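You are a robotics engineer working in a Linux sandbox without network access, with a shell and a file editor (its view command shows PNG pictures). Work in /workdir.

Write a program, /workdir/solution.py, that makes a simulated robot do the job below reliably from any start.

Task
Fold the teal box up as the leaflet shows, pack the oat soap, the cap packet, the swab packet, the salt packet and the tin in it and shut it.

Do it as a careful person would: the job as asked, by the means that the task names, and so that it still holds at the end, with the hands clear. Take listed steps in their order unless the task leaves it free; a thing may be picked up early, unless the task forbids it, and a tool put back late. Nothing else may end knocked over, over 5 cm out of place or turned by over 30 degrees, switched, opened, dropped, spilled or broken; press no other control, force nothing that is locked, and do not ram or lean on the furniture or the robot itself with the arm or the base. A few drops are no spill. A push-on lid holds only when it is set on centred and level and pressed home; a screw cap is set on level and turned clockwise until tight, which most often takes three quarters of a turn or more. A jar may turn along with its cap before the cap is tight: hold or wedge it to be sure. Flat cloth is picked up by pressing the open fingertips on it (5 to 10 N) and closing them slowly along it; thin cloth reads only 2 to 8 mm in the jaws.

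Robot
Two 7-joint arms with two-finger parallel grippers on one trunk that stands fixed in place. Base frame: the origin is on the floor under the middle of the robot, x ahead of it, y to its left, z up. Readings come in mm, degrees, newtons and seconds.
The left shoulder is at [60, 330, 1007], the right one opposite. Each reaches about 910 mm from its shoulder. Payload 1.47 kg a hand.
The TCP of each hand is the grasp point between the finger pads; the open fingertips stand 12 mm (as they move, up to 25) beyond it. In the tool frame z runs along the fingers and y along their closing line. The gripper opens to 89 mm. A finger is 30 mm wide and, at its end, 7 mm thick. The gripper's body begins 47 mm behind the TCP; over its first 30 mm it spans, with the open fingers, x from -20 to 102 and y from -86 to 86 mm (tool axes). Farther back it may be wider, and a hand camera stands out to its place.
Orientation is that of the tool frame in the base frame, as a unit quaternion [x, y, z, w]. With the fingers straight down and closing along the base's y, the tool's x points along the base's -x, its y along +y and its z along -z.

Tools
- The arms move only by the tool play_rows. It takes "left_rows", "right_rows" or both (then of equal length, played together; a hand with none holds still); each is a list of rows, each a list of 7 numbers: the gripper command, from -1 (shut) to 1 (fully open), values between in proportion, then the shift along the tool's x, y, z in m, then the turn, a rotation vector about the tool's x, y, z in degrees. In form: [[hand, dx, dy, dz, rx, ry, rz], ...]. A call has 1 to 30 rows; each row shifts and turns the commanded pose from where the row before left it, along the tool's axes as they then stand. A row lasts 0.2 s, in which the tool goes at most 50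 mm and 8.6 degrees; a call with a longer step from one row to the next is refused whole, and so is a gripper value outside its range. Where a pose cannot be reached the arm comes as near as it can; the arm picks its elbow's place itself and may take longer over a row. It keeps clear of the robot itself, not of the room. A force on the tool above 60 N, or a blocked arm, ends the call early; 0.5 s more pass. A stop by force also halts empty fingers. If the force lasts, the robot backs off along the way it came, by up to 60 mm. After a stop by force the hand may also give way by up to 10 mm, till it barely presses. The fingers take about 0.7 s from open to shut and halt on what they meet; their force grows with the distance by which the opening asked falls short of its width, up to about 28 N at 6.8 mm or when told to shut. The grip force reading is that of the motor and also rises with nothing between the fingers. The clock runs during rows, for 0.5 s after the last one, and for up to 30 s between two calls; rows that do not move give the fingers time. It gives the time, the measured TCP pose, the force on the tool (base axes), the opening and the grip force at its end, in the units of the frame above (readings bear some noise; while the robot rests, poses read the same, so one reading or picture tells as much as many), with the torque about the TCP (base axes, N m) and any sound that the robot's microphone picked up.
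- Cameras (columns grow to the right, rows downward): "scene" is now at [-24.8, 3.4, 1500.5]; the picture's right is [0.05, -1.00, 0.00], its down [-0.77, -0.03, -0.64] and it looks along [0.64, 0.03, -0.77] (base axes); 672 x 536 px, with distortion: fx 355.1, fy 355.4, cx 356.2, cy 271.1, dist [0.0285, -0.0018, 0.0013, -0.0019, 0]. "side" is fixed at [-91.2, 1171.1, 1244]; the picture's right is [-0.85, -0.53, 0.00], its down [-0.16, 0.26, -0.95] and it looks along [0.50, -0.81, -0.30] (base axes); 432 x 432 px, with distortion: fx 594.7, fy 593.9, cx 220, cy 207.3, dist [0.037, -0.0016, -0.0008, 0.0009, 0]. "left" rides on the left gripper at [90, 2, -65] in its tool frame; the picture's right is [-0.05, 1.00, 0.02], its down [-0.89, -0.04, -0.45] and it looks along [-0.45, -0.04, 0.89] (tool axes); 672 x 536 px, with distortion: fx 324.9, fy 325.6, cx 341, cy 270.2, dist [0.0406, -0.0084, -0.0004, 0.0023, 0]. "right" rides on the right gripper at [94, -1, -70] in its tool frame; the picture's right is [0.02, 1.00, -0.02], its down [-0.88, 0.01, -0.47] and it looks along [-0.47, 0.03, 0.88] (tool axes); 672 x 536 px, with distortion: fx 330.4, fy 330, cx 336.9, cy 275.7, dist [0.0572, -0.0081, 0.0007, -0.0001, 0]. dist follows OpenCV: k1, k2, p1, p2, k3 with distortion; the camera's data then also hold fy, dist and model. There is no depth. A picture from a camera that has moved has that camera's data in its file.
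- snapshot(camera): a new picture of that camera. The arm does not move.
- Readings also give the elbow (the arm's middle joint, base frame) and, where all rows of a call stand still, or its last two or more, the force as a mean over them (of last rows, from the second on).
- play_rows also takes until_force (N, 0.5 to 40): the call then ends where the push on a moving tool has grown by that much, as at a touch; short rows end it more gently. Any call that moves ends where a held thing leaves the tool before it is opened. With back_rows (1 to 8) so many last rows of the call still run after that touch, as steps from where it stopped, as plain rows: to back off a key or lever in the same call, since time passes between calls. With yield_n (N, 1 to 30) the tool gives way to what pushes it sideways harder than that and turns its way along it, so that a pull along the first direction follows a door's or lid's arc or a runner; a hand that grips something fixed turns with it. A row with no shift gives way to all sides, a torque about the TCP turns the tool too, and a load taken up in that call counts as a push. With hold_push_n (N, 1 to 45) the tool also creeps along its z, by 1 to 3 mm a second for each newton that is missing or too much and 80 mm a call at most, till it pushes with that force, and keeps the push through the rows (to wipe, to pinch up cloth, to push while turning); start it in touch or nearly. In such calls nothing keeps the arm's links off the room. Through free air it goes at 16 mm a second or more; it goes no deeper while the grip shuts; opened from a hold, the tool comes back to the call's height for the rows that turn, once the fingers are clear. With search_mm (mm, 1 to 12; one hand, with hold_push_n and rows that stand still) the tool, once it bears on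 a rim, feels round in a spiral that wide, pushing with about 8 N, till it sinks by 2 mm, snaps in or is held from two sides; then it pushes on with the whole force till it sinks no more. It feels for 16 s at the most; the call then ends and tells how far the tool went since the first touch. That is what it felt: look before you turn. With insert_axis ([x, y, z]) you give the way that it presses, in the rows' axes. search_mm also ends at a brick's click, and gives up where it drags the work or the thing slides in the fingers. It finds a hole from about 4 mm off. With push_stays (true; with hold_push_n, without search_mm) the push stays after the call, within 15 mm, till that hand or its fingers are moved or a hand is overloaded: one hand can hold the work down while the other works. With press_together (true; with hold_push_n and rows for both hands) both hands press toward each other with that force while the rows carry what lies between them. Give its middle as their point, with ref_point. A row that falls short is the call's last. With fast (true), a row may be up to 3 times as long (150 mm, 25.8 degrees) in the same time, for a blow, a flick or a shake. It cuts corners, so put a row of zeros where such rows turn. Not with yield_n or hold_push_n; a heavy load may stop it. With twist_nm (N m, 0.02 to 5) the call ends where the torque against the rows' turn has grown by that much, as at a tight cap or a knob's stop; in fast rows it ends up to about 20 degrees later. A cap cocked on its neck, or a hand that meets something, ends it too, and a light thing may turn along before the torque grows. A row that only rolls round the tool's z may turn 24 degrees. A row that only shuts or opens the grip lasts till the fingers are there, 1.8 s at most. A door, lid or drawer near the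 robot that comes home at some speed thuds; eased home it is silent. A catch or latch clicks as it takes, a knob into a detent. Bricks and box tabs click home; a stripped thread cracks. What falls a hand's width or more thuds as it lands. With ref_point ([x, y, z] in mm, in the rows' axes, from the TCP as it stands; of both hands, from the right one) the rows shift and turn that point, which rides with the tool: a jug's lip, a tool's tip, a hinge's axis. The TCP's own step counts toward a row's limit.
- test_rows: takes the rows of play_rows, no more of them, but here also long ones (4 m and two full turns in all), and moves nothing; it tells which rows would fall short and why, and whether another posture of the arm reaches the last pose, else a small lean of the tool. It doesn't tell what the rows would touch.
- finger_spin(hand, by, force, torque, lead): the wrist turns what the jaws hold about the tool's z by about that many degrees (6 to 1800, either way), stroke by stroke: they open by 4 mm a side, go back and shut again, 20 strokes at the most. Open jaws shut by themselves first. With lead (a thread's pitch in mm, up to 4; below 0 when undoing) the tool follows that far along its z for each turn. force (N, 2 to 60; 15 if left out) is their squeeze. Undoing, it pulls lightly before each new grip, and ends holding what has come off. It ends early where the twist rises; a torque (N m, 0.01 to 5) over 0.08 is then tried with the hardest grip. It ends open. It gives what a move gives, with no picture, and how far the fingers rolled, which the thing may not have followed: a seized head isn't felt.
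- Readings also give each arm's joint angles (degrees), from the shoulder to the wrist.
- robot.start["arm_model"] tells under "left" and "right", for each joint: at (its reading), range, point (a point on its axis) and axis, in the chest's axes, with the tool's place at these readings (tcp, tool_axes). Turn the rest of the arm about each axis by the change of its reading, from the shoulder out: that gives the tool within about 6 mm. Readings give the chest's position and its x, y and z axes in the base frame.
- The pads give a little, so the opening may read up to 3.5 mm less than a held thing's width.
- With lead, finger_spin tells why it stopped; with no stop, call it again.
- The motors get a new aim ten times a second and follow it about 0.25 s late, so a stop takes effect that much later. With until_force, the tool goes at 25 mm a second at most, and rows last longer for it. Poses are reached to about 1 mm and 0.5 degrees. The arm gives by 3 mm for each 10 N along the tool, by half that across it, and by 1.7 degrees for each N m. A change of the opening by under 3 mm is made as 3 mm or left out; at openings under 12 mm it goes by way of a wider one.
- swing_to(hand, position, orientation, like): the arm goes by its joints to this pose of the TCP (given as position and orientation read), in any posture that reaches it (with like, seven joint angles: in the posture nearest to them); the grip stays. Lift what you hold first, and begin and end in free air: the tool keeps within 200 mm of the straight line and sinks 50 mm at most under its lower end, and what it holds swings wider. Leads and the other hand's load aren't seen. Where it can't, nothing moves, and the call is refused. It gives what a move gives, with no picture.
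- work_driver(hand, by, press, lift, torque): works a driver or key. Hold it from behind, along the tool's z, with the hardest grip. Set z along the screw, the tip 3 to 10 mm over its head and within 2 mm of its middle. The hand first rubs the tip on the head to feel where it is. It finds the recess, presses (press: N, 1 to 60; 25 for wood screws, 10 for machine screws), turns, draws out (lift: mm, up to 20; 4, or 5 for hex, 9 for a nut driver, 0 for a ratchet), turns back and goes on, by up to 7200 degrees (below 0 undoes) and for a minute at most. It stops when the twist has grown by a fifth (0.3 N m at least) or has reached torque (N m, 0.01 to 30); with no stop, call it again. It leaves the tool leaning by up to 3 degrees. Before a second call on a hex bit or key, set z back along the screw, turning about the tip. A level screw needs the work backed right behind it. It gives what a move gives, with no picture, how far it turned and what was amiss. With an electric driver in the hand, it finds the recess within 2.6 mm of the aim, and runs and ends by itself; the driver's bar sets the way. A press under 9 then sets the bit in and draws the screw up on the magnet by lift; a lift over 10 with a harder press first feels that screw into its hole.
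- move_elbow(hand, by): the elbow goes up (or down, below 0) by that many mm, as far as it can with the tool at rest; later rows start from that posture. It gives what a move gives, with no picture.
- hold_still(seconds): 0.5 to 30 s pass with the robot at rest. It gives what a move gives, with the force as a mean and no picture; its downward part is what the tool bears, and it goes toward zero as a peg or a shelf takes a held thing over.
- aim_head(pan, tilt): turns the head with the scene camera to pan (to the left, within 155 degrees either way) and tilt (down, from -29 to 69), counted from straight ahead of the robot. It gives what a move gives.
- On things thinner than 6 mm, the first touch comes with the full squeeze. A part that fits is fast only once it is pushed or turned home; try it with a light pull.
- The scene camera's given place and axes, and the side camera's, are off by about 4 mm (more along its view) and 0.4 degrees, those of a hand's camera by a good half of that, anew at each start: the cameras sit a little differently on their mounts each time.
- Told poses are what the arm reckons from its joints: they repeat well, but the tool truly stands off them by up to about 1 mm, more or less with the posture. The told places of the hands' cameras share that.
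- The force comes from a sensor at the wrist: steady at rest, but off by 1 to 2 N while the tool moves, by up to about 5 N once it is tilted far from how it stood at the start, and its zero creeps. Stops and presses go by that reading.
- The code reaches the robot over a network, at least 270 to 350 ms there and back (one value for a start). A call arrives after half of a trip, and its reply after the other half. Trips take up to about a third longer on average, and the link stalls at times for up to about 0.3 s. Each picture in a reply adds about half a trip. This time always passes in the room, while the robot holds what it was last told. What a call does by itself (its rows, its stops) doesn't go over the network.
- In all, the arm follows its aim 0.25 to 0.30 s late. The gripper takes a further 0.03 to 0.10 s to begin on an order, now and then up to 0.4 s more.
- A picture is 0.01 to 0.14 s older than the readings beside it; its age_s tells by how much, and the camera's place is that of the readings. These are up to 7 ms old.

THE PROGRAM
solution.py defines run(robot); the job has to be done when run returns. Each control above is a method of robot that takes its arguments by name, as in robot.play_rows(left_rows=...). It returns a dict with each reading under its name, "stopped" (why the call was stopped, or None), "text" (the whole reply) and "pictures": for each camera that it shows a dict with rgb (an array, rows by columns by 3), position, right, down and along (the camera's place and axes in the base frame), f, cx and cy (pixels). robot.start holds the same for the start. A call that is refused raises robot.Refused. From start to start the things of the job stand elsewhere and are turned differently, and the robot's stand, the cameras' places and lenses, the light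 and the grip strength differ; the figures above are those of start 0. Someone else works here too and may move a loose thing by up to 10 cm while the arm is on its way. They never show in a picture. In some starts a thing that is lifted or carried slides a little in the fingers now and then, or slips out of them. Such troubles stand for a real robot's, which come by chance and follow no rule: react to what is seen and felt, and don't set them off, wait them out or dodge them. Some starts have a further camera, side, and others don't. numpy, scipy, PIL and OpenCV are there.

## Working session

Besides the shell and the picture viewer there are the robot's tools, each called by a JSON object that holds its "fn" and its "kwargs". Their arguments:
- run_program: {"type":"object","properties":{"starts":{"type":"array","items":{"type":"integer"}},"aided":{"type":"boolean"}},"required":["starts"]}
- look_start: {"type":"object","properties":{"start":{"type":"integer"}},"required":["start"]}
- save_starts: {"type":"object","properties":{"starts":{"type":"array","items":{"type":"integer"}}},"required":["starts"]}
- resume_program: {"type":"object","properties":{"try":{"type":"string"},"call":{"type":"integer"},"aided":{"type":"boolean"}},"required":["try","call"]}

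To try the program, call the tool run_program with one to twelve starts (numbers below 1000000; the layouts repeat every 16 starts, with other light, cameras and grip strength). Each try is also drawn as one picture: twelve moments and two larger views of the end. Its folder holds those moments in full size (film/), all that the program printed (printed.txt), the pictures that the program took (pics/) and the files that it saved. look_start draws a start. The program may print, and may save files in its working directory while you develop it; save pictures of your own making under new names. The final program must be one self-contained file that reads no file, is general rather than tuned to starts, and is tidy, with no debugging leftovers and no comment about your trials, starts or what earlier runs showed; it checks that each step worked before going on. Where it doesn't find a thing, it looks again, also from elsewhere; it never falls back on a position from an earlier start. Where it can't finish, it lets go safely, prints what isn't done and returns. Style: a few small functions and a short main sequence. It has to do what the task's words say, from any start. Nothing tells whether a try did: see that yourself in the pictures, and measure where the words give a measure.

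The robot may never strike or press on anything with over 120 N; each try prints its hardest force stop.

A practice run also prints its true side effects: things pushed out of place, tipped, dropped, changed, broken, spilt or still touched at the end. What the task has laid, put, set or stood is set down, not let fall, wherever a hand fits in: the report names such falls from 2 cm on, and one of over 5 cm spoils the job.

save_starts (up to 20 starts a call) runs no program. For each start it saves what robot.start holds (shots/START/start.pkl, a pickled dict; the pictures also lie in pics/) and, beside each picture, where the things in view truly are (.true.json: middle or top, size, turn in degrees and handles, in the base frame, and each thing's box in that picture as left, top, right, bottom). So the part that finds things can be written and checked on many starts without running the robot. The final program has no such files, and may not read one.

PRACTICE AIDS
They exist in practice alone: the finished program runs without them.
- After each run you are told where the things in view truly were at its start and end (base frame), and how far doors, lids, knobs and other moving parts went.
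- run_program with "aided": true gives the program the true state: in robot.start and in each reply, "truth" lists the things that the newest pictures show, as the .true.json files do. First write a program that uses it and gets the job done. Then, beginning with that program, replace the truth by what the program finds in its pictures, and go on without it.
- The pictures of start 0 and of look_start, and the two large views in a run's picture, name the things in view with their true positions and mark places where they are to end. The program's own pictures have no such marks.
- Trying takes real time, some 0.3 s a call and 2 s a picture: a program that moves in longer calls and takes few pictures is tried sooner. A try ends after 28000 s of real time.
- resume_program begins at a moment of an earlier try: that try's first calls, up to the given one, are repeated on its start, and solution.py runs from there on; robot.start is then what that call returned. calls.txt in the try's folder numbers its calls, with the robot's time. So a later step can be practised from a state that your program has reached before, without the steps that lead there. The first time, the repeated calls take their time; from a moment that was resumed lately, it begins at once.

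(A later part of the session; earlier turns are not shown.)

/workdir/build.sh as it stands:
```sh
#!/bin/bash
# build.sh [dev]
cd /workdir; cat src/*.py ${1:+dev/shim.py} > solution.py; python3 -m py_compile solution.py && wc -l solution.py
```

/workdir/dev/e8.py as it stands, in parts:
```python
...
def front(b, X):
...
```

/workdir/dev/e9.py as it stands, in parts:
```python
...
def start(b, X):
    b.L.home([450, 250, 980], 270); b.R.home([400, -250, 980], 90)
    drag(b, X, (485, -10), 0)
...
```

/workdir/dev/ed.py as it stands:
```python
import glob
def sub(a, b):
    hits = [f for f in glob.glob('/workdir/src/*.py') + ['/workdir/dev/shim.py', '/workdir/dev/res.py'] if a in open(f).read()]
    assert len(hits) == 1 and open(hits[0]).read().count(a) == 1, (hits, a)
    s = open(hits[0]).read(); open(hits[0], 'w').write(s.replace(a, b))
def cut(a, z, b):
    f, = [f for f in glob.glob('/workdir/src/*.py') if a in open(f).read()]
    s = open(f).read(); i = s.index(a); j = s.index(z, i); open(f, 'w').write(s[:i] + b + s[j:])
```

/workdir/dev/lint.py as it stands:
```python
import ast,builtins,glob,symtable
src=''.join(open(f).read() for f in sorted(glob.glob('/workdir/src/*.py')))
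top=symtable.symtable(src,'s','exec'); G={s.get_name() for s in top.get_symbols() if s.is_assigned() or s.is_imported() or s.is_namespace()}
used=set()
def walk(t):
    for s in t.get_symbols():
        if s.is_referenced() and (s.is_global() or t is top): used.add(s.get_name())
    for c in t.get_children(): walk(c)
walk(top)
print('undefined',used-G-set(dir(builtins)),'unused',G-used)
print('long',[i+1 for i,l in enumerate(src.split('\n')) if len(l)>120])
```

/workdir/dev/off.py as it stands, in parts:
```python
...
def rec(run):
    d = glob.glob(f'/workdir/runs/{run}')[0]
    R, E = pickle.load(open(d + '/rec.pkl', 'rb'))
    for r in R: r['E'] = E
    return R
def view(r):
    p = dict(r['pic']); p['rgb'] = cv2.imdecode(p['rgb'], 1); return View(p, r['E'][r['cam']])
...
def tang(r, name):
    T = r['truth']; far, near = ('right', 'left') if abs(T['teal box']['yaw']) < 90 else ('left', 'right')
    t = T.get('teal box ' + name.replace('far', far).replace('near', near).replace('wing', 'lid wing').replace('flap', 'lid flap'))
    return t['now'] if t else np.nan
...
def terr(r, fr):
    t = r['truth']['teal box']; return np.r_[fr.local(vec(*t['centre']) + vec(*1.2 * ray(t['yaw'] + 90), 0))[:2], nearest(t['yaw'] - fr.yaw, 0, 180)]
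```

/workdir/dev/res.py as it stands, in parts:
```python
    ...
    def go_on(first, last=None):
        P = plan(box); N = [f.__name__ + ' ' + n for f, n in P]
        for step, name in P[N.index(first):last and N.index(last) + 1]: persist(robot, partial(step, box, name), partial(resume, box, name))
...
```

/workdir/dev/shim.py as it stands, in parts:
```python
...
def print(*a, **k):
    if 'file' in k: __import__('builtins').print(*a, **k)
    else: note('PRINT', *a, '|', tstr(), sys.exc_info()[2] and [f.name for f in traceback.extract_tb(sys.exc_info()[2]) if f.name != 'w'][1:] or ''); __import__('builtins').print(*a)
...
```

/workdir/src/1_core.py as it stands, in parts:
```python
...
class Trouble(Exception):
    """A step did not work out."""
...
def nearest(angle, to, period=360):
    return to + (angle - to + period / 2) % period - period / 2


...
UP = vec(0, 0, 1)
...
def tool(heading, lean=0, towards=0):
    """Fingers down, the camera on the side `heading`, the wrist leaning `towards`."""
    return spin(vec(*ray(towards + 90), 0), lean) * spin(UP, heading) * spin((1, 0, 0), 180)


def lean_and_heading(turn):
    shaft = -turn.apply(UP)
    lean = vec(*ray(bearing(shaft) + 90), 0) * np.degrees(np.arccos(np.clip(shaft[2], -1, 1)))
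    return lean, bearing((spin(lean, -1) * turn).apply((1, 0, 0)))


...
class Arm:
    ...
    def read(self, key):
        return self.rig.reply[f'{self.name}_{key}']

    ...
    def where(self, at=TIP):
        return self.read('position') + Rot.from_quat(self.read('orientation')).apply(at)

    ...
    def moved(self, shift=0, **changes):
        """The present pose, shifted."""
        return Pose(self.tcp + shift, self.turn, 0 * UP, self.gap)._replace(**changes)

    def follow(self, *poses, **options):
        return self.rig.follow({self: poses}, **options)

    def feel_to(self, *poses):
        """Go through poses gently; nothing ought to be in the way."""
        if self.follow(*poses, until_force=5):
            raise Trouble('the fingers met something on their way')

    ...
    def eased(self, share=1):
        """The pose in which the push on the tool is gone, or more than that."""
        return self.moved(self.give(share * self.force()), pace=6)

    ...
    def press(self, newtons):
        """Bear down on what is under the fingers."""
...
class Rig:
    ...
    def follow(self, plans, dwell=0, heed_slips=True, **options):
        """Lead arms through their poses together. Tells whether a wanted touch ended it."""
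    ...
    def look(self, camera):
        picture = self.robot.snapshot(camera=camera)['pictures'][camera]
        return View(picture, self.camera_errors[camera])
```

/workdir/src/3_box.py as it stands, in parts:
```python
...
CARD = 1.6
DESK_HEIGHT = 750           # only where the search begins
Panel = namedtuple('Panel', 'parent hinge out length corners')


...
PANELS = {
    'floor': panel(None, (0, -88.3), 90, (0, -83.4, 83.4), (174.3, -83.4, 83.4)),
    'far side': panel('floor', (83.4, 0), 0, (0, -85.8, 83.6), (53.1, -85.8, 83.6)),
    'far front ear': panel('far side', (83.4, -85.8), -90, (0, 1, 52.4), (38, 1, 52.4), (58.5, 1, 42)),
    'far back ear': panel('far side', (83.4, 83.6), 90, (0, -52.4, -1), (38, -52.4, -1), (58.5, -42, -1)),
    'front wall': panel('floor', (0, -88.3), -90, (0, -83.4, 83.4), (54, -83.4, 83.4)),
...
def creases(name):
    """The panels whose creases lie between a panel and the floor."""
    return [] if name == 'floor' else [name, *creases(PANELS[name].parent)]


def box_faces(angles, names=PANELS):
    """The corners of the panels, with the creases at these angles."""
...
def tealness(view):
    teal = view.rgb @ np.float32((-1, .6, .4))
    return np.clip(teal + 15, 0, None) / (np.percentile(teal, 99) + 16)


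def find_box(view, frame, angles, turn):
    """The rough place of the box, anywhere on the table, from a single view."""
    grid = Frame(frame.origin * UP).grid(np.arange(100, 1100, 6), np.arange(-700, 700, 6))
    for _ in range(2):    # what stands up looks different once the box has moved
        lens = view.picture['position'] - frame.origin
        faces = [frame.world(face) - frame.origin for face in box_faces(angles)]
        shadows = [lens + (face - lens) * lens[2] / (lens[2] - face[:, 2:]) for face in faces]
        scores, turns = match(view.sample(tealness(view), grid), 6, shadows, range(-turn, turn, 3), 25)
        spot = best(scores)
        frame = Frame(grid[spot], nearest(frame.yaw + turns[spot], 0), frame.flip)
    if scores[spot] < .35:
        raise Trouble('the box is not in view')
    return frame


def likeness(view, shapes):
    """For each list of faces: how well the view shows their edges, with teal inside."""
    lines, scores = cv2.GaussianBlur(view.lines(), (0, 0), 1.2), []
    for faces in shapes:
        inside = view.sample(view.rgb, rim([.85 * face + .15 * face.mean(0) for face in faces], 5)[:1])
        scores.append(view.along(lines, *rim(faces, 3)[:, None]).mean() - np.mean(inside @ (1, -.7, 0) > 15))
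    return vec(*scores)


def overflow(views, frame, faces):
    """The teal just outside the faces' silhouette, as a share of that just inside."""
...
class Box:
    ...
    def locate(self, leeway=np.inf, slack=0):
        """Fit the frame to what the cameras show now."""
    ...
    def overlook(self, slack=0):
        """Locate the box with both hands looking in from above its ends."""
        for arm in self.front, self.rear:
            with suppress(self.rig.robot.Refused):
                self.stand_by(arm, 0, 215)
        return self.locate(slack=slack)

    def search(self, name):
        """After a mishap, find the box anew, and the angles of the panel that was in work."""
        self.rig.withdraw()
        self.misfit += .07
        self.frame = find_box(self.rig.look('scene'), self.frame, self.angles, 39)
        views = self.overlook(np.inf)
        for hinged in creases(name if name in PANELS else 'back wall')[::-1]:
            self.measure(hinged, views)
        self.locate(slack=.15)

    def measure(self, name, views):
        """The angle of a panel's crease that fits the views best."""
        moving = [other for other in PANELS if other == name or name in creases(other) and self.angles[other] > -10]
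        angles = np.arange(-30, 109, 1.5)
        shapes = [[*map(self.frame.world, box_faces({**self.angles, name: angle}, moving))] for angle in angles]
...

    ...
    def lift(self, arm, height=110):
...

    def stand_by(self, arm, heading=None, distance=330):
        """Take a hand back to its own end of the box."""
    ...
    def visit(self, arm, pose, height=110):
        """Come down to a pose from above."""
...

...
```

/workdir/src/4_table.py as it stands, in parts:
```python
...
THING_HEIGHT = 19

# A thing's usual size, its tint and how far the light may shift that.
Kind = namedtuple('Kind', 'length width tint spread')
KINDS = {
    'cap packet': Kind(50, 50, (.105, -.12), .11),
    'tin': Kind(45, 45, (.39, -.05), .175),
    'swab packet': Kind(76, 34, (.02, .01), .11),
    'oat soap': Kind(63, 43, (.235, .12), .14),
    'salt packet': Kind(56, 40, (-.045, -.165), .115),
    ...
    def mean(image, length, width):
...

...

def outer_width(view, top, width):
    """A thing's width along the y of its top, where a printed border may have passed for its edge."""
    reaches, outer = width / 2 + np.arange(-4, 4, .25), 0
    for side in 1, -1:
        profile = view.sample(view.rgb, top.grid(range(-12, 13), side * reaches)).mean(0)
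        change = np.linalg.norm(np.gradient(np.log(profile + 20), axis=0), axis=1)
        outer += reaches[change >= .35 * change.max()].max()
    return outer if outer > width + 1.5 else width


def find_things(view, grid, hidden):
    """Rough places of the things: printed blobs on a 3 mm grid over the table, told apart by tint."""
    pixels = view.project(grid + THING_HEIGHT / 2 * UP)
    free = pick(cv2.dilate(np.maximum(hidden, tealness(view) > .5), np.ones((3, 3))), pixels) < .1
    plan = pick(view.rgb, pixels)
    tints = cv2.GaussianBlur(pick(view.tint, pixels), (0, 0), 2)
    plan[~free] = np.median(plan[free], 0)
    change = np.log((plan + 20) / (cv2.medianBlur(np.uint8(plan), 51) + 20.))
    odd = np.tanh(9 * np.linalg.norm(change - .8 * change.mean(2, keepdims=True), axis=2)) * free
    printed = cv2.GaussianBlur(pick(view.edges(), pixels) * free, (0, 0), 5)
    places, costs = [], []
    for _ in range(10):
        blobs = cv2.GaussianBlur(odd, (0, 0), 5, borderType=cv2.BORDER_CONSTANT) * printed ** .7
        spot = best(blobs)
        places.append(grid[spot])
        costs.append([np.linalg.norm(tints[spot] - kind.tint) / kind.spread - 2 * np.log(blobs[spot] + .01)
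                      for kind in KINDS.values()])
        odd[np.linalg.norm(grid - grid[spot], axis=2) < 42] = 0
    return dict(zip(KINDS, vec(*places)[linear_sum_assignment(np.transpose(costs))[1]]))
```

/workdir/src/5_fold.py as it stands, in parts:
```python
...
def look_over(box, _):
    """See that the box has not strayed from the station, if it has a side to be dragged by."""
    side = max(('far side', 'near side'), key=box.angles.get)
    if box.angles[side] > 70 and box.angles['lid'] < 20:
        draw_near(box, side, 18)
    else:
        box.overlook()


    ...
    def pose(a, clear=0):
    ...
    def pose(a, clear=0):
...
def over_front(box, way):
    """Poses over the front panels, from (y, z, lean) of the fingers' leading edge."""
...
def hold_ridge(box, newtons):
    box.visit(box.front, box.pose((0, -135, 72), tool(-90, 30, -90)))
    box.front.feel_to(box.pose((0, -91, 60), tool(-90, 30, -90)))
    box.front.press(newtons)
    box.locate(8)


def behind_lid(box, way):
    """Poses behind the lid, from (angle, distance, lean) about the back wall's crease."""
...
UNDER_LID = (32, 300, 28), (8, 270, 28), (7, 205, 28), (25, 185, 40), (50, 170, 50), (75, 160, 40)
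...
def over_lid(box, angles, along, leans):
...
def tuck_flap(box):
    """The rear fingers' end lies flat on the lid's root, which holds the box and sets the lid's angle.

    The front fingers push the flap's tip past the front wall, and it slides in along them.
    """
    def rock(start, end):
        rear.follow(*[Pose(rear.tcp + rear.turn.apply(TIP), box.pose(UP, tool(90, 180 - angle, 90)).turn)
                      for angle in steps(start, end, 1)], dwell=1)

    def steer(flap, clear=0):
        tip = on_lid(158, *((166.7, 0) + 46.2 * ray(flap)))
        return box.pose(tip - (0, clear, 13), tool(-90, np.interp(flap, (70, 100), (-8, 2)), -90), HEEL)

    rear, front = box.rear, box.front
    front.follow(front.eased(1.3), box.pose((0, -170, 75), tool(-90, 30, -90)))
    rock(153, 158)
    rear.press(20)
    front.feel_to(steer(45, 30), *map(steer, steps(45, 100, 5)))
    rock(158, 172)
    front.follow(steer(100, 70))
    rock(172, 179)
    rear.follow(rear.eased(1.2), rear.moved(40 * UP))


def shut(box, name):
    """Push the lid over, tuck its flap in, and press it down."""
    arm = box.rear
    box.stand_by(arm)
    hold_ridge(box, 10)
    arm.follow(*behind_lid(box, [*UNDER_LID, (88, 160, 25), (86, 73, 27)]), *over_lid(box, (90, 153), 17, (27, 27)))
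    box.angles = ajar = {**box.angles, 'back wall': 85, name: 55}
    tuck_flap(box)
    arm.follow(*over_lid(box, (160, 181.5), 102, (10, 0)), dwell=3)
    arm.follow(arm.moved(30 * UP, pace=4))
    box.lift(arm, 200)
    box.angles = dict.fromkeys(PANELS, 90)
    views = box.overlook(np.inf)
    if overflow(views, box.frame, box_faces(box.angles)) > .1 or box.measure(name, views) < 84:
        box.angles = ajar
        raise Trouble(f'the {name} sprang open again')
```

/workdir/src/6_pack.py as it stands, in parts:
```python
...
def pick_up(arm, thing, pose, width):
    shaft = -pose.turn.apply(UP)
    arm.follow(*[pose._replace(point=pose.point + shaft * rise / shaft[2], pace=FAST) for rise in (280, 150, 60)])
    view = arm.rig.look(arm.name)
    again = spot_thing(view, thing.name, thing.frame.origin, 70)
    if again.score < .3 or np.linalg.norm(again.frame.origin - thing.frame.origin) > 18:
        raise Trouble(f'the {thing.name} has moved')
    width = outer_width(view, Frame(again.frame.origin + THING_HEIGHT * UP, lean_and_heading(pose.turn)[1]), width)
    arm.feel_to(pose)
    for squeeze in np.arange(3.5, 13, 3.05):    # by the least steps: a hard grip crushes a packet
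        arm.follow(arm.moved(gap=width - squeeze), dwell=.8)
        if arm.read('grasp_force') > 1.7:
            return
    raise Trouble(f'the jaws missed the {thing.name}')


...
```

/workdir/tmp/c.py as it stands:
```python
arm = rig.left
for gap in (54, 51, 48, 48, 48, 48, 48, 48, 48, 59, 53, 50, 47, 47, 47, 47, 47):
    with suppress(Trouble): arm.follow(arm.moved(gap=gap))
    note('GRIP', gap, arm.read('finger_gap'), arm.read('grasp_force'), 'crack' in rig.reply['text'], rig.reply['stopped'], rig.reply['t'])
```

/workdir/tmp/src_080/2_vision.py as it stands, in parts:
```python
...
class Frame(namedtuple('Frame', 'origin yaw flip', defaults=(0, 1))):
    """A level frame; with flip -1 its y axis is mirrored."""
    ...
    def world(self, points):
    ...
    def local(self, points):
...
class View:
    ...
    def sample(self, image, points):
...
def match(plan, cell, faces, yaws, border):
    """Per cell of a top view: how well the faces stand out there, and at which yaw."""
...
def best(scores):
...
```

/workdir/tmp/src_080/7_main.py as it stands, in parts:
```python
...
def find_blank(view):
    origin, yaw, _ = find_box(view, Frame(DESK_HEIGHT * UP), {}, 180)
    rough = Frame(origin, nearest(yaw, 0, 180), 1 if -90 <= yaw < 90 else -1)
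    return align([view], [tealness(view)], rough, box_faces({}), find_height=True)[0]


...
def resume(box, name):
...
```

```bash
cd /workdir && python3 - <<'E'
exec(open('/workdir/dev/ed.py').read())
sub('''# A thing's usual size, its tint and how far the light may shift that.
Kind = namedtuple('Kind', 'length width tint spread')''','''# A thing's usual size and the share by which that may differ; its tint and how far the light may shift that.
Kind = namedtuple('Kind', 'length width play tint spread')''')
sub("Kind(50, 50, (","Kind(50, 50, .01, (")
for a in '45, 45','76, 34','63, 43','56, 40': sub(f"Kind({a}, (",f"Kind({a}, .08, (")
cut('def outer_width(','def find_things(','''def outer_width(view, thing, heading, width):
    """A thing's width across a heading, where a printed border may have passed for its edge."""
    top, kind = Frame(thing.frame.origin + THING_HEIGHT * UP, heading), KINDS[thing.name]
    reaches, outer = width / 2 + np.arange(-4, 4, .25), 0
    for side in 1, -1:
        profile = view.sample(view.rgb, top.grid(range(-12, 13), side * reaches)).mean(0)
        change = np.linalg.norm(np.gradient(np.log(profile + 20), axis=0), axis=1)
        outer += reaches[change >= .35 * change.max()].max()
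    usual = min(kind[:2], key=lambda size: abs(size - width))
    return np.clip(outer if outer > width + 1.5 else width, usual * (1 - kind.play), usual * (1 + kind.play))


''')
sub("outer_width(view, Frame(again.frame.origin + THING_HEIGHT * UP, lean_and_heading(pose.turn)[1]), width)","outer_width(view, again, lean_and_heading(pose.turn)[1], width)")
sub('''    front.follow(front.eased(1.3), box.pose((0, -170, 75), tool(-90, 30, -90)))
    rock(153, 158)
    rear.press(20)
''','''    rock(153, 158)
    rear.press(20)
    if box.frame.local(rear.where())[2] < 45:
        raise Trouble('the lid got away from the fingers')
    front.follow(*over_front(box, [(-125, 40, 30), (-157, 82, 30)]))
''')
sub('''    hold_ridge(box, 10)
''','''    above, backstop = over_front(box, [(-122, 80, 30), (-89.5, 35, 30)])
    box.visit(box.front, above)
    box.locate(8)
    box.front.feel_to(backstop)
''')
E
cat > tmp/v.py <<'E'
exec(open('/workdir/dev/off.py').read())
def fb(view, frame, angles, turn):
    grid = Frame(frame.origin * UP).grid(np.arange(100, 1100, 6), np.arange(-700, 700, 6))
    for _ in range(2):
        lens = view.picture['position'] - frame.origin
        faces = [frame.world(face) - frame.origin for face in box_faces(angles)]
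        shadows = [lens + (face - lens) * lens[2] / (lens[2] - face[:, 2:]) for face in faces]
        scores, turns = match(view.sample(tealness(view), grid), 6, shadows, range(-turn, turn, 3), 25)
        spot = best(scores)
        frame = Frame(grid[spot], nearest(frame.yaw + turns[spot], 0), frame.flip)
    return scores[spot], frame
for run in '086_start306','078_start220','076_start212','086_start312','081_start313':
    R=rec(run); S=[r for r in R if r['who'][0]=='search' and r['n']>(600 if run!='081_start313' else 0)][:1]+[R[-1]]
    fr0=Frame(*S[0]['box'][0])
    for r in S:
        print(run,r['n'],'true',tang(r,'back wall'),tang(r,'lid'))
        for bw,l in (0,0),(32,0),(40,22),(62,38),(85,55),(90,90):
            s,f=fb(view(r),fr0,{**S[0]['box'][1],'back wall':bw,'lid':l},39); print('   ',bw,l,round(s,2),terr(r,f))
E
python3 tmp/v.py
```

```text
086_start306 706 true 62.6 22.5
    0 0 0.39 [23.9  2.4 46.7]
    32 0 0.49 [ 4.  10.8 19.7]
    40 22 0.75 [1.  3.2 1.7]
    62 38 0.5 [-13.1 -81.9 -19.3]
    85 55 0.51 [-75.3  -7.  -73.3]
    90 90 0.42 [-110.5  -39.9  -40.3]
086_start306 753 true 38.9 22.5
    0 0 0.39 [23.9  2.4 46.7]
    32 0 0.49 [ 4.  10.8 19.7]
    40 22 0.75 [1.  3.2 1.7]
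    62 38 0.5 [-13.1 -81.9 -19.3]
    85 55 0.51 [-75.3  -7.  -73.3]
    90 90 0.42 [-110.5  -39.9  -40.3]
078_start220 871 true 87.2 63.6
    0 0 0.54 [-29.4  89.2 -34. ]
    32 0 0.57 [ -0.5 115.6 -52. ]
    40 22 0.65 [-45.4  49.8  -7. ]
    62 38 0.67 [ 9.2  3.4 77. ]
    85 55 0.93 [ 0.  -1.8  8. ]
    90 90 0.68 [-81.5 -16.1  35. ]
078_start220 1090 true 85.1 64.7
    0 0 0.54 [-27.8  81.6 -34. ]
    32 0 0.57 [ -1.3 107.8 -52. ]
    40 22 0.66 [-45.2  50.8  -7. ]
    62 38 0.67 [10.   9.4 77. ]
    85 55 0.93 [-0.  -0.8  8. ]
    90 90 0.7 [-72.7 -48.3  53. ]
076_start212 660 true 31.3 -0.9
    0 0 0.61 [13.3  4.8 17.3]
    32 0 0.78 [ 1.6  5.4 -0.7]
    40 22 0.54 [   0.5 -176.6   11.3]
    62 38 0.57 [-106.4 -150.   -30.7]
    85 55 0.69 [-155.   -68.6  -66.7]
    90 90 0.64 [-217.2  -22.5  -69.7]
076_start212 808 true 84.1 59.9
    0 0 0.51 [-30.8 123.3 -57.7]
    32 0 0.53 [-19.4 128.2 -60.7]
    40 22 0.58 [-54.4  57.1 -21.7]
    62 38 0.56 [-3.9 21.9 -0.7]
    85 55 0.9 [-1.7 -2.  -0.7]
    90 90 0.67 [-56.   -0.9  -0.7]
086_start312 678 true 87.8 93.2
    0 0 0.5 [-2.   1.2  0.1]
    32 0 0.49 [-2.   1.2  0.1]
    40 22 0.54 [-2.   1.2  0.1]
    62 38 0.71 [ 5.3 12.7 -5.9]
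    85 55 0.8 [4.  1.2 0.1]
    90 90 1.03 [-2.   1.2  0.1]
081_start313 340 true 2.2 -1.0
    0 0 0.82 [ 0.2 -1.8 -0. ]
    32 0 0.64 [ 5.2 -8.4 -9. ]
    40 22 0.49 [ 7.1  9.5 -9. ]
    62 38 0.46 [  3.3 -26.3  -9. ]
    85 55 0.63 [-149.1 -102.2  -72. ]
    90 90 0.7 [222.3 -79.   66. ]
081_start313 558 true 4.3 -2.4
    0 0 0.82 [ 5.1 -1.5  2. ]
    32 0 0.67 [  4.7  -2.6 -10. ]
    40 22 0.51 [ 5.4  3.6 -7. ]
    62 38 0.48 [ 2.6 34.1 -7. ]
    85 55 0.6 [-141.7 -104.7  -70. ]
    90 90 0.68 [224.  -74.3  68. ]
```

```bash
cd /workdir && python3 - <<'E'
exec(open('/workdir/dev/ed.py').read())
cut('def find_box(','def likeness(','''def find_box(view, start, guesses, turn):
    """The rough place of the box, anywhere on the table, and the guess at its angles that fits best."""
    grid = Frame(start.origin * UP).grid(np.arange(100, 1100, 6), np.arange(-700, 700, 6))
    finds = []
    for angles in guesses:
        frame = start
        for _ in range(2):    # what stands up looks different once the box has moved
            lens = view.picture['position'] - frame.origin
            faces = [frame.world(face) - frame.origin for face in box_faces(angles)]
            shadows = [lens + (face - lens) * lens[2] / (lens[2] - face[:, 2:]) for face in faces]
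            scores, turns = match(view.sample(tealness(view), grid), 6, shadows, range(-turn, turn, 3), 25)
            spot = best(scores)
            frame = Frame(grid[spot], nearest(frame.yaw + turns[spot], 0), frame.flip)
        finds.append((scores[spot], frame, angles))
    score, *found = max(finds, key=lambda find: find[0])
    if score < .35:
        raise Trouble('the box is not in view')
    return found


''')
sub("origin, yaw, _ = find_box(view, Frame(DESK_HEIGHT * UP), {}, 180)","origin, yaw, _ = find_box(view, Frame(DESK_HEIGHT * UP), [{}], 180)[0]")
sub('''        self.frame = find_box(self.rig.look('scene'), self.frame, self.angles, 39)
''','''        rests = LID_RESTS if name in creases('lid') else ()
        guesses = [self.angles] + [{**self.angles, 'back wall': wall, 'lid': lid} for wall, lid in rests]
        self.frame, self.angles = find_box(self.rig.look('scene'), self.frame, guesses, 39)
''')
sub('''DESK_HEIGHT = 750           # only where the search begins
''','''DESK_HEIGHT = 750           # only where the search begins
LID_RESTS = (32, 0), (40, 22), (85, 55), (90, 90)    # back wall and lid: open, fallen back, ajar, shut
''')
s=open('src/5_fold.py').read(); s=s[:s.index('def shut(')]+'''def shut(box, name):
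    """Push the lid over, with the front fingers as a stop for the box; tuck its flap in and press it down."""
    arm = box.rear
    box.stand_by(arm)
    if box.angles[name] < 80:
        above, stop = over_front(box, [(-122, 80, 30), (-89.5, 35, 30)])
        box.visit(box.front, above)
        box.front.feel_to(stop)
        arm.follow(*behind_lid(box, [*UNDER_LID, (88, 160, 25), (86, 73, 27)]), *over_lid(box, (90, 153), 17, (27, 27)))
        tuck_flap(box)
    arm.follow(*over_lid(box, (160, 181.5), 102, (10, 0)), dwell=3)
    arm.follow(arm.moved(30 * UP, pace=4))
    box.lift(arm, 200)
    box.angles = dict.fromkeys(PANELS, 90)
    views = box.overlook(np.inf)
    if overflow(views, box.frame, box_faces(box.angles)) > .1 or box.measure(name, views) < 84:
        raise Trouble(f'the {name} sprang open again')
'''
open('src/5_fold.py','w').write(s)
E
cat dev/res.py; grep -n 'hold_ridge' src/*.py; grep -n '=====' runs/086_start306/log.txt | tail -3; grep -h -A3 '===== shut' runs/08[016]*/log.txt | grep locate | cut -c1-90 | head -30
```

```text
# res.py RUN CALL codefile : solution.py = src + shim + stub that goes on from that call
import sys,pickle,glob,subprocess,numpy as np
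run,call,code=sys.argv[1],int(sys.argv[2]),open(sys.argv[3]).read()
R,E=pickle.load(open(f'/workdir/runs/{run}/rec.pkl','rb'))[:2]
ok=[r for r in R if r['box']]
r=([r for r in ok if r['n']>call] or ok[-1:])[0]
b=([x for x in ok if x['n']<=call] or [r])[-1]
def lit(x):
    if isinstance(x,np.ndarray): return f'np.array({x.tolist()})'
    if isinstance(x,dict): return '{'+', '.join(f'{k!r}: {lit(v)}' for k,v in x.items())+'}'
    if isinstance(x,(tuple,list)): return '('+''.join(lit(v)+', ' for v in x)+')'
    return repr(x.item() if isinstance(x,np.generic) else x)
subprocess.run(['/workdir/build.sh','dev'])
s=r.get('site')
open('/workdir/solution.py','a').write(f'''
def run(robot):
    G['spy'] = robot = Spy(robot); robot.n = {call}; G['rig'] = rig = Rig(robot)
    for k, v in {lit(E)}.items(): rig.camera_errors[k][:] = v
    G['box'] = box = Box(rig, {f"Site(Frame(*{lit(s[0])}), {lit(s[1])}, Frame(*{lit(s[2])}), Frame(*{lit(s[3])}), {lit(s[4])})" if s else None}, Frame(*{lit(r['box'][0])})); box.angles.update({lit(b['box'][1])})
    def go_on(first, last=None):
        P = plan(box); N = [f.__name__ + ' ' + n for f, n in P]
        for step, name in P[N.index(first):last and N.index(last) + 1]: persist(robot, partial(step, box, name), partial(resume, box, name))
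    for arm in rig.arms:
        if arm.gap < 15: arm.gap = 0
        if np.linalg.norm(arm.force()) > 3: arm.tcp = arm.tcp - arm.give(arm.force())
    try:
'''+''.join('        '+l+'\n' for l in code.strip().split('\n'))+'''    except Exception: note(traceback.format_exc()[-700:], tstr())
    finish()
''')
src/5_fold.py:242:def hold_ridge(box, newtons):
src/5_fold.py:267:    hold_ridge(box, 15)
src/6_pack.py:222:    hold_ridge(box, 15)
127:[645 t1391] ===== check_on salt packet
130:[652 t1400] ===== look_over box
132:[659 t1413] ===== shut lid
[700 t1450] locate 0.03 933 [-1.5 -0.8] 0.3 err [ 0.5  1.6 -0.4] -0.7 0
[725 t1522] locate 0.01 911 [-0.1 -4.7] 0.4 err [ 0.5 -0.7 -0.4] -1.2 0
[725 t1522] locate 0.01 911 [-0.1 -4.7] 0.4 err [ 0.5 -0.7 -0.4] -1.2 0
[652 t1401] locate 0.0 956 [-0.6 -0.6] 0.3 err [-0.1  1.9  0.2] -0.6 0
[678 t1476] locate 0.0 1095 [-1.6  0.8] -0.2 err [ 2.4 -0.9  0.2] -0.5 0
[678 t1476] locate 0.0 1095 [-1.6  0.8] -0.2 err [ 2.4 -0.9  0.2] -0.5 0
[717 t1546] locate 0.01 816 [ 2.  -1.9] -0.4 err [-0.1  1.  -0.8] -0.1 0
[697 t1480] locate 0.08 705 [-2. -2.] 0.0 err [ 2.5  2.8 -0.4] -0.3 0
[723 t1556] locate 0.0 942 [0.7 1.8] 1.0 err [ 2.1 -0.9 -0.4] -1.4 0
[723 t1556] locate 0.0 942 [0.7 1.8] 1.0 err [ 2.1 -0.9 -0.4] -1.4 0
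[665 t1446] locate 0.16 748 [-2.1  0.2] 0.3 err [ 2.4 -0.   1.3] 0.1 0
[691 t1522] locate 0.0 837 [-0.4 -0.5] -0.4 err [ 2.7 -0.4  1.3] 0.4 0
[691 t1522] locate 0.0 837 [-0.4 -0.5] -0.4 err [ 2.7 -0.4  1.3] 0.4 0
[693 t1514] locate 0.08 783 [-0.   0.2] 0.4 err [ 0.9  1.6 -0.6] 0.1 0
[719 t1591] locate 0.0 895 [-0.  -2.2] -0.3 err [-0.5 -0.4 -0.6] -0.6 0
[719 t1591] locate 0.0 895 [-0.  -2.2] -0.3 err [-0.5 -0.4 -0.6] -0.6 0
[718 t1525] locate 0.04 678 [ 0.1 -0.6] 0.0 err [-0.3  1.3 -0.1] 0.4 0
[744 t1600] locate 0.0 903 [0.7 1.2] 0.2 err [-1.  -0.8 -0.1] 0.2 0
[744 t1600] locate 0.0 903 [0.7 1.2] 0.2 err [-1.  -0.8 -0.1] 0.2 0
[681 t1490] locate 0.17 706 [-0.5 -1.4] 0.7 err [ 1.5  4.3 -0.5] -0.8 0
[707 t1570] locate 0.0 791 [0.1 4.3] 1.1 err [ 1.4 -1.  -0.5] -1.9 0
[707 t1570] locate 0.0 791 [0.1 4.3] 1.1 err [ 1.4 -1.  -0.5] -1.9 0
[715 t1494] locate 0.0 777 [-0.5 -1.3] -0.1 err [0.9 2.5 0.1] 0.6 0
[741 t1573] locate 0.0 882 [1.7 1.6] 0.6 err [-0.5 -1.1  0.1] 0.0 0
[741 t1573] locate 0.0 882 [1.7 1.6] 0.6 err [-0.5 -1.1  0.1] 0.0 0
[688 t1405] locate 0.0 769 [0.6 0.6] 0.3 err [-0.8  0.6 -0.4] 0.2 0
[714 t1483] locate 0.0 911 [0.2 0.1] -0.3 err [-1.  -0.5 -0.4] 0.5 0
[714 t1483] locate 0.0 911 [0.2 0.1] -0.3 err [-1.  -0.5 -0.4] 0.5 0
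[852 t1827] locate 0.07 734 [1.2 0.5] 0.8 err [-1.5 -1.6 -0.4] -0.5 0
[878 t1906] locate 0.0 976 [-2.8 -0.2] -1.0 err [ 1.3 -1.4 -0.4] 0.5 0
```

```bash
cd /workdir && python3 - <<'E'
exec(open('/workdir/dev/ed.py').read())
sub('def hold_ridge(box, newtons):','def hold_ridge(box):')
sub('box.front.press(newtons)','box.front.press(15)')
sub("box.angles['lid'] < 20","box.angles['lid'] < 12")
E
sed -i 's/hold_ridge(box, 15)/hold_ridge(box)/' src/*.py
echo "go_on('shut lid')" > tmp/c.py; python3 dev/res.py 086_start306 659 tmp/c.py; python3 dev/lint.py
```

```text
1477 solution.py
undefined set() unused {'run', 'mirrored'}
long []
```

{"fn": "resume_program", "kwargs": {"try": "086_start306", "call": 659, "aided": true}}

```text
start 306: the program ran to its end; ended at 1509 s after 33 calls; force stops 0; side effects: none; picture: runs/087_start306/film.png
truly, at the start (base frame, mm): teal box middle [537.0, -25.0, 740.0], turned 31.0 degrees; oat soap middle [438.0, 391.0, 748.0], turned 14.0 degrees; teal box inside top [536.0, -24.0, 741.0], turned 31.0 degrees; cap packet middle [702.0, -275.0, 748.0], turned 3.0 degrees; swab packet middle [844.0, -213.0, 748.0], turned 38.0 degrees; salt packet middle [504.0, -289.0, 748.0], turned 47.0 degrees; tin middle [569.0, 357.0, 748.0], turned -33.0 degrees; teal box lid middle [422.0, 169.0, 740.0], turned to -0.0 degrees (shut 90.0, open 0.0); teal box right lid wing middle [508.0, 223.0, 740.0], turned to 0.0 degrees (shut 90.0, open 0.0); teal box back wall middle [479.0, 73.0, 740.0], turned to -0.0 degrees (shut 90.0, open 0.0); teal box left lid wing middle [333.0, 120.0, 740.0], turned to 0.0 degrees (shut 90.0, open 0.0); teal box lid flap middle [368.0, 260.0, 740.0], turned to 0.0 degrees (shut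 90.0, open 0.0); teal box right back ear middle [574.0, 129.0, 740.0], turned to 0.0 degrees (shut 90.0, open 0.0); teal box left back ear middle [384.0, 17.0, 740.0], turned to 0.0 degrees (shut 90.0, open 0.0); teal box right side middle [632.0, 31.0, 740.0], turned to -0.0 degrees (shut 90.0, open 0.0); teal box left side middle [441.0, -81.0, 740.0], turned to 0.0 degrees (shut 90.0, open 0.0)
truly, at the end (base frame, mm): teal box middle [495.0, -118.0, 740.0], turned 3.0 degrees; oat soap middle [449.0, -145.0, 750.0], turned -88.0 degrees; teal box inside top [495.0, -117.0, 741.0], turned 3.0 degrees; cap packet middle [460.0, -67.0, 750.0], turned -88.0 degrees; swab packet middle [495.0, -145.0, 750.0], turned -87.0 degrees; salt packet middle [542.0, -143.0, 750.0], turned 92.0 degrees; tin middle [529.0, -64.0, 750.0], turned -130.0 degrees; teal box wall top middle [499.0, -203.0, 794.0], turned to 87.4 degrees (shut 90.0, open 0.0); teal box front wall middle [499.0, -205.0, 767.0], turned to 89.5 degrees (shut 90.0, open 0.0); teal box inner wall middle [499.0, -200.0, 767.0], turned to 91.8 degrees (shut 90.0, open 0.0); teal box lid flap middle [499.0, -197.0, 765.0], turned to 86.2 degrees (shut 90.0, open 0.0); teal box right front ear middle [554.0, -200.0, 767.0], turned to 89.6 degrees (shut 90.0, open 0.0); teal box left front ear middle [445.0, -205.0, 766.0], turned to 89.6 degrees (shut 90.0, open 0.0); teal box lid middle [495.0, -113.0, 791.0], turned to 93.8 degrees (shut 90.0, open 0.0); teal box right lid wing middle [573.0, -112.0, 769.0], turned to 96.8 degrees (shut 90.0, open 0.0); teal box left lid wing middle [418.0, -119.0, 769.0], turned to 95.8 degrees (shut 90.0, open 0.0)
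truly, parts that move: teal box lid turns from 90 (shut) to 0 (open) degrees: -0 at the start, -1.5 to 93.8 on the way, 93.8 at the end; teal box right lid wing turns from 90 (shut) to 0 (open) degrees: 0 at the start, 0 to 165.1 on the way, 96.8 at the end; teal box back wall turns from 90 (shut) to 0 (open) degrees: -0 at the start, -0.1 to 90.5 on the way, 88.7 at the end; teal box left lid wing turns from 90 (shut) to 0 (open) degrees: 0 at the start, 0 to 163.4 on the way, 95.8 at the end; teal box lid flap turns from 90 (shut) to 0 (open) degrees: 0 at the start, 0 to 103.7 on the way, 86.2 at the end; teal box right back ear turns from 90 (shut) to 0 (open) degrees: 0 at the start, -37.3 to 156.6 on the way, 89.5 at the end; teal box left back ear turns from 90 (shut) to 0 (open) degrees: 0 at the start, -49.7 to 158.3 on the way, 90.5 at the end; teal box right side turns from 90 (shut) to 0 (open) degrees: -0 at the start, -0 to 152.4 on the way, 89.5 at the end
```

```bash
cd /workdir && cat runs/087_start306/detail.txt | sed -E 's/ q\[[^]]*\]//; s/ (fS|nS|fFE|nFE|fBE|nBE|WT|IW)=[-0-9?]*//g' | cut -c1-170 | head -24; python3 - <<'E'
import re
s=open('/workdir/runs/086_start306/log.txt').read()
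E
cat > tmp/c.py <<'E'
box.angles = dict.fromkeys(PANELS, 90)
resume(box, 'lid')
go_on('shut lid')
E
python3 dev/res.py 086_start306 699 tmp/c.py
```

```text
[660 t1416] ===== shut lid
661 t1420 stand_by/settle L [ -0.2 404.8 240.3] F[ 0.2 -0.1 -0.1] g74 FW=90 fW=97 FL=52 nW=96 (array([-0. , -0. ,  1.2]), 0.6, 0)
663 t1425 shut/visit R [ 0.3 -135.9 72.5] F[0.3 0.3 0.8] g0 FW=90 FL=52 (array([-0. , -0. ,  1.2]), 0.6, 0)
664 t1426 visit/feel_to R [ 0.2 -135.6 72.7] F[0.2 0.8 0.5] g0 FW=90 FL=52 (array([-0. , -0. ,  1.2]), 0.6, 0)
665 t1429 shut/feel_to R [ 0.1 -102.7 27.3] F[0.3 0.5 0.6] g0 FW=90 FL=52 (array([-0. , -0. ,  1.2]), 0.6, 0)
666 t1436 persist/shut L [ 0.4 235.9 94. ] F[-0.4 3. -1. ] g0 FW=90 fW=97 FL=52 nW=96 (array([-0. , -0. ,  1.2]), 0.6, 0)
667 t1443 persist/shut L [ 1.1 93.7 63.3] F[-0.5 5.4 1.5] g0 FW=90 BW=90 LID=11 (array([ 0.9, -3.1,  1.2]), -0.4, 0)
668 t1447 persist/shut L [ 1.9 85.2 59.3] F[0.5 4.2 3.4] g0 FW=90 BW=90 LID=47 (array([ 0.9, -2.1,  1.2]), -0.4, 0)
669 t1450 tuck_flap/rock L [ 1.6 84.9 58.3] F[0.2 3.1 2.8] g0 FW=90 BW=90 LID=57 (array([ 0.9, -2.1,  1.2]), -0.4, 0)
670 t1452 press/bear L [ 1. 84.5 55.6] F[ 1.4 0.9 12.1] g0 FW=90 BW=90 FL=52 (array([-0. , -1. ,  1.2]), -0.4, 0)
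671 t1453 press/bear L [ 0.9 84.4 55.4] F[-0.2 2.6 18.5] g0 FW=90 BW=90 FL=52 (array([-0. , -1. ,  1.2]), -0.4, 0)
672 t1457 shut/tuck_flap R [ -0.3 -170.3 74.7] F[0.4 0.8 0.3] g0 FW=90 BW=90 LID=68 fW=97 FL=52 (array([-0. , -1. ,  1.2]), -0.4, 0)
673 t1463 tuck_flap/feel_to R [ -0.1 -93.2 57.8] F[-0.4 -0.2 0.6] g0 FW=90 BW=90 FL=103 (array([ 1. , -1.1,  1.2]), -0.4, 0)
674 t1468 tuck_flap/rock L [ 0.9 84.2 55.8] F[-0.5 4. 19.8] g0 FW=90 BW=90 FL=104 (array([ 1. , -1.1,  1.2]), -0.4, 0)
675 t1470 shut/tuck_flap R [ -0.1 -162.8 57.5] F[0.2 0.6 0.7] g0 FW=90 BW=90 LID=82 FL=96 (array([ 1. , -1.1,  1.2]), -0.4, 0)
676 t1474 tuck_flap/rock L [ 0.9 83.6 55. ] F[ 0.4 2.4 18.6] g0 FW=90 BW=90 LID=90 FL=91 (array([ 1. , -1.1,  1.2]), -0.4, 0)
677 t1476 shut/tuck_flap L [-4.2 87.5 80.9] F[0.2 0.4 0.1] g0 FW=90 BW=89 LID=91 FL=89 (array([-0. , -1. ,  1.2]), 0.6, 0)
678 t1483 persist/shut L [ 0.7 -1.3 53. ] F[ 0.5 -0. 1.6] g0 FW=90 LID=94 fW=97 FL=86 nW=96 (array([-0. , -0. ,  1.2]), 0.6, 0)
679 t1485 persist/shut L [ 0.7 -1.3 53. ] F[ 0.4 -0. 1.5] g0 FW=90 LID=94 fW=97 FL=86 nW=96 (array([-0. , -0. ,  1.2]), 0.6, 0)
680 t1487 persist/shut L [ 1.4 -1.6 83.5] F[ 0.3 0.2 -0.4] g0 FW=90 LID=94 fW=97 FL=86 nW=96 (array([-1. ,  0. ,  1.2]), 0.6, 0)
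681 t1489 lift/rise L [ 1.2 -0.5 199.2] F[ 0.2 0.2 -0.3] g0 FW=90 LID=94 fW=97 FL=86 nW=96 (array([-1. ,  0. ,  1.2]), 0.6, 0)
682 t1491 lift/rise R [ -0.3 -163.7 130.2] F[0.4 0.5 0.3] g0 FW=90 LID=94 fW=97 FL=86 nW=96 (array([-1. ,  0. ,  1.2]), 0.6, 0)
683 t1493 overlook/stand_by R [ 0.6 -139.9 240.6] F[0.5 0.6 0.1] g0 FW=90 LID=94 fW=97 FL=86 nW=96 (array([-1. ,  0. ,  1.2]), 0.6, 0)
684 t1496 stand_by/settle R [ 0.1 -140. 239.8] F[0. 0.3 0.6] g0 FW=90 LID=94 fW=97 FL=86 nW=96 (array([-1. ,  0. ,  1.2]), 0.6, 0)
1477 solution.py
```

{"fn": "resume_program", "kwargs": {"try": "086_start306", "call": 699, "aided": true}}

```text
start 306: the program ran to its end; ended at 1647 s after 57 calls; force stops 0; side effects: none; picture: runs/088_start306/film.png
truly, at the start (base frame, mm): teal box middle [537.0, -25.0, 740.0], turned 31.0 degrees; oat soap middle [438.0, 391.0, 748.0], turned 14.0 degrees; teal box inside top [536.0, -24.0, 741.0], turned 31.0 degrees; cap packet middle [702.0, -275.0, 748.0], turned 3.0 degrees; swab packet middle [844.0, -213.0, 748.0], turned 38.0 degrees; salt packet middle [504.0, -289.0, 748.0], turned 47.0 degrees; tin middle [569.0, 357.0, 748.0], turned -33.0 degrees; teal box lid middle [422.0, 169.0, 740.0], turned to -0.0 degrees (shut 90.0, open 0.0); teal box right lid wing middle [508.0, 223.0, 740.0], turned to 0.0 degrees (shut 90.0, open 0.0); teal box back wall middle [479.0, 73.0, 740.0], turned to -0.0 degrees (shut 90.0, open 0.0); teal box left lid wing middle [333.0, 120.0, 740.0], turned to 0.0 degrees (shut 90.0, open 0.0); teal box lid flap middle [368.0, 260.0, 740.0], turned to 0.0 degrees (shut 90.0, open 0.0); teal box right back ear middle [574.0, 129.0, 740.0], turned to 0.0 degrees (shut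 90.0, open 0.0); teal box left back ear middle [384.0, 17.0, 740.0], turned to 0.0 degrees (shut 90.0, open 0.0); teal box right side middle [632.0, 31.0, 740.0], turned to -0.0 degrees (shut 90.0, open 0.0); teal box left side middle [441.0, -81.0, 740.0], turned to 0.0 degrees (shut 90.0, open 0.0)
truly, at the end (base frame, mm): teal box middle [508.0, -235.0, 740.0], turned 4.0 degrees; teal box inside top [508.0, -234.0, 741.0], turned 4.0 degrees; cap packet middle [472.0, -185.0, 750.0], turned -87.0 degrees; tin middle [540.0, -180.0, 750.0], turned -129.0 degrees; teal box wall top middle [513.0, -320.0, 794.0], turned to 87.4 degrees (shut 90.0, open 0.0); teal box front wall middle [513.0, -323.0, 767.0], turned to 89.5 degrees (shut 90.0, open 0.0); teal box inner wall middle [513.0, -318.0, 767.0], turned to 91.8 degrees (shut 90.0, open 0.0); teal box lid flap middle [513.0, -314.0, 765.0], turned to 86.4 degrees (shut 90.0, open 0.0); teal box lid middle [508.0, -230.0, 791.0], turned to 93.6 degrees (shut 90.0, open 0.0); teal box right lid wing middle [585.0, -228.0, 769.0], turned to 96.7 degrees (shut 90.0, open 0.0); teal box left lid wing middle [430.0, -238.0, 769.0], turned to 95.7 degrees (shut 90.0, open 0.0); teal box right side middle [591.0, -230.0, 767.0], turned to 89.5 degrees (shut 90.0, open 0.0); teal box left side middle [425.0, -241.0, 767.0], turned to 90.0 degrees (shut 90.0, open 0.0); teal box back wall middle [502.0, -148.0, 767.0], turned to 88.5 degrees (shut 90.0, open 0.0); teal box right back ear middle [557.0, -147.0, 767.0], turned to 89.5 degrees (shut 90.0, open 0.0); teal box left back ear middle [448.0, -155.0, 766.0], turned to 90.5 degrees (shut 90.0, open 0.0)
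truly, parts that move: teal box lid turns from 90 (shut) to 0 (open) degrees: -0 at the start, -1 to 93.6 on the way, 93.6 at the end; teal box right lid wing turns from 90 (shut) to 0 (open) degrees: 0 at the start, 0 to 96.8 on the way, 96.7 at the end; teal box back wall turns from 90 (shut) to 0 (open) degrees: -0 at the start, -0 to 90.5 on the way, 88.5 at the end; teal box left lid wing turns from 90 (shut) to 0 (open) degrees: 0 at the start, 0 to 95.8 on the way, 95.7 at the end; teal box lid flap turns from 90 (shut) to 0 (open) degrees: 0 at the start, 0 to 103 on the way, 86.4 at the end; teal box right back ear turns from 90 (shut) to 0 (open) degrees: 0 at the start, 0 to 90.4 on the way, 89.5 at the end; teal box left back ear turns from 90 (shut) to 0 (open) degrees: 0 at the start, 0 to 90.5 on the way, 90.5 at the end; teal box right side turns from 90 (shut) to 0 (open) degrees: -0 at the start, -0 to 89.5 on the way, 89.5 at the end
```

```bash
cd /workdir && ./build.sh dev; cp -r src tmp/src_089
```

```text
1477 solution.py
```

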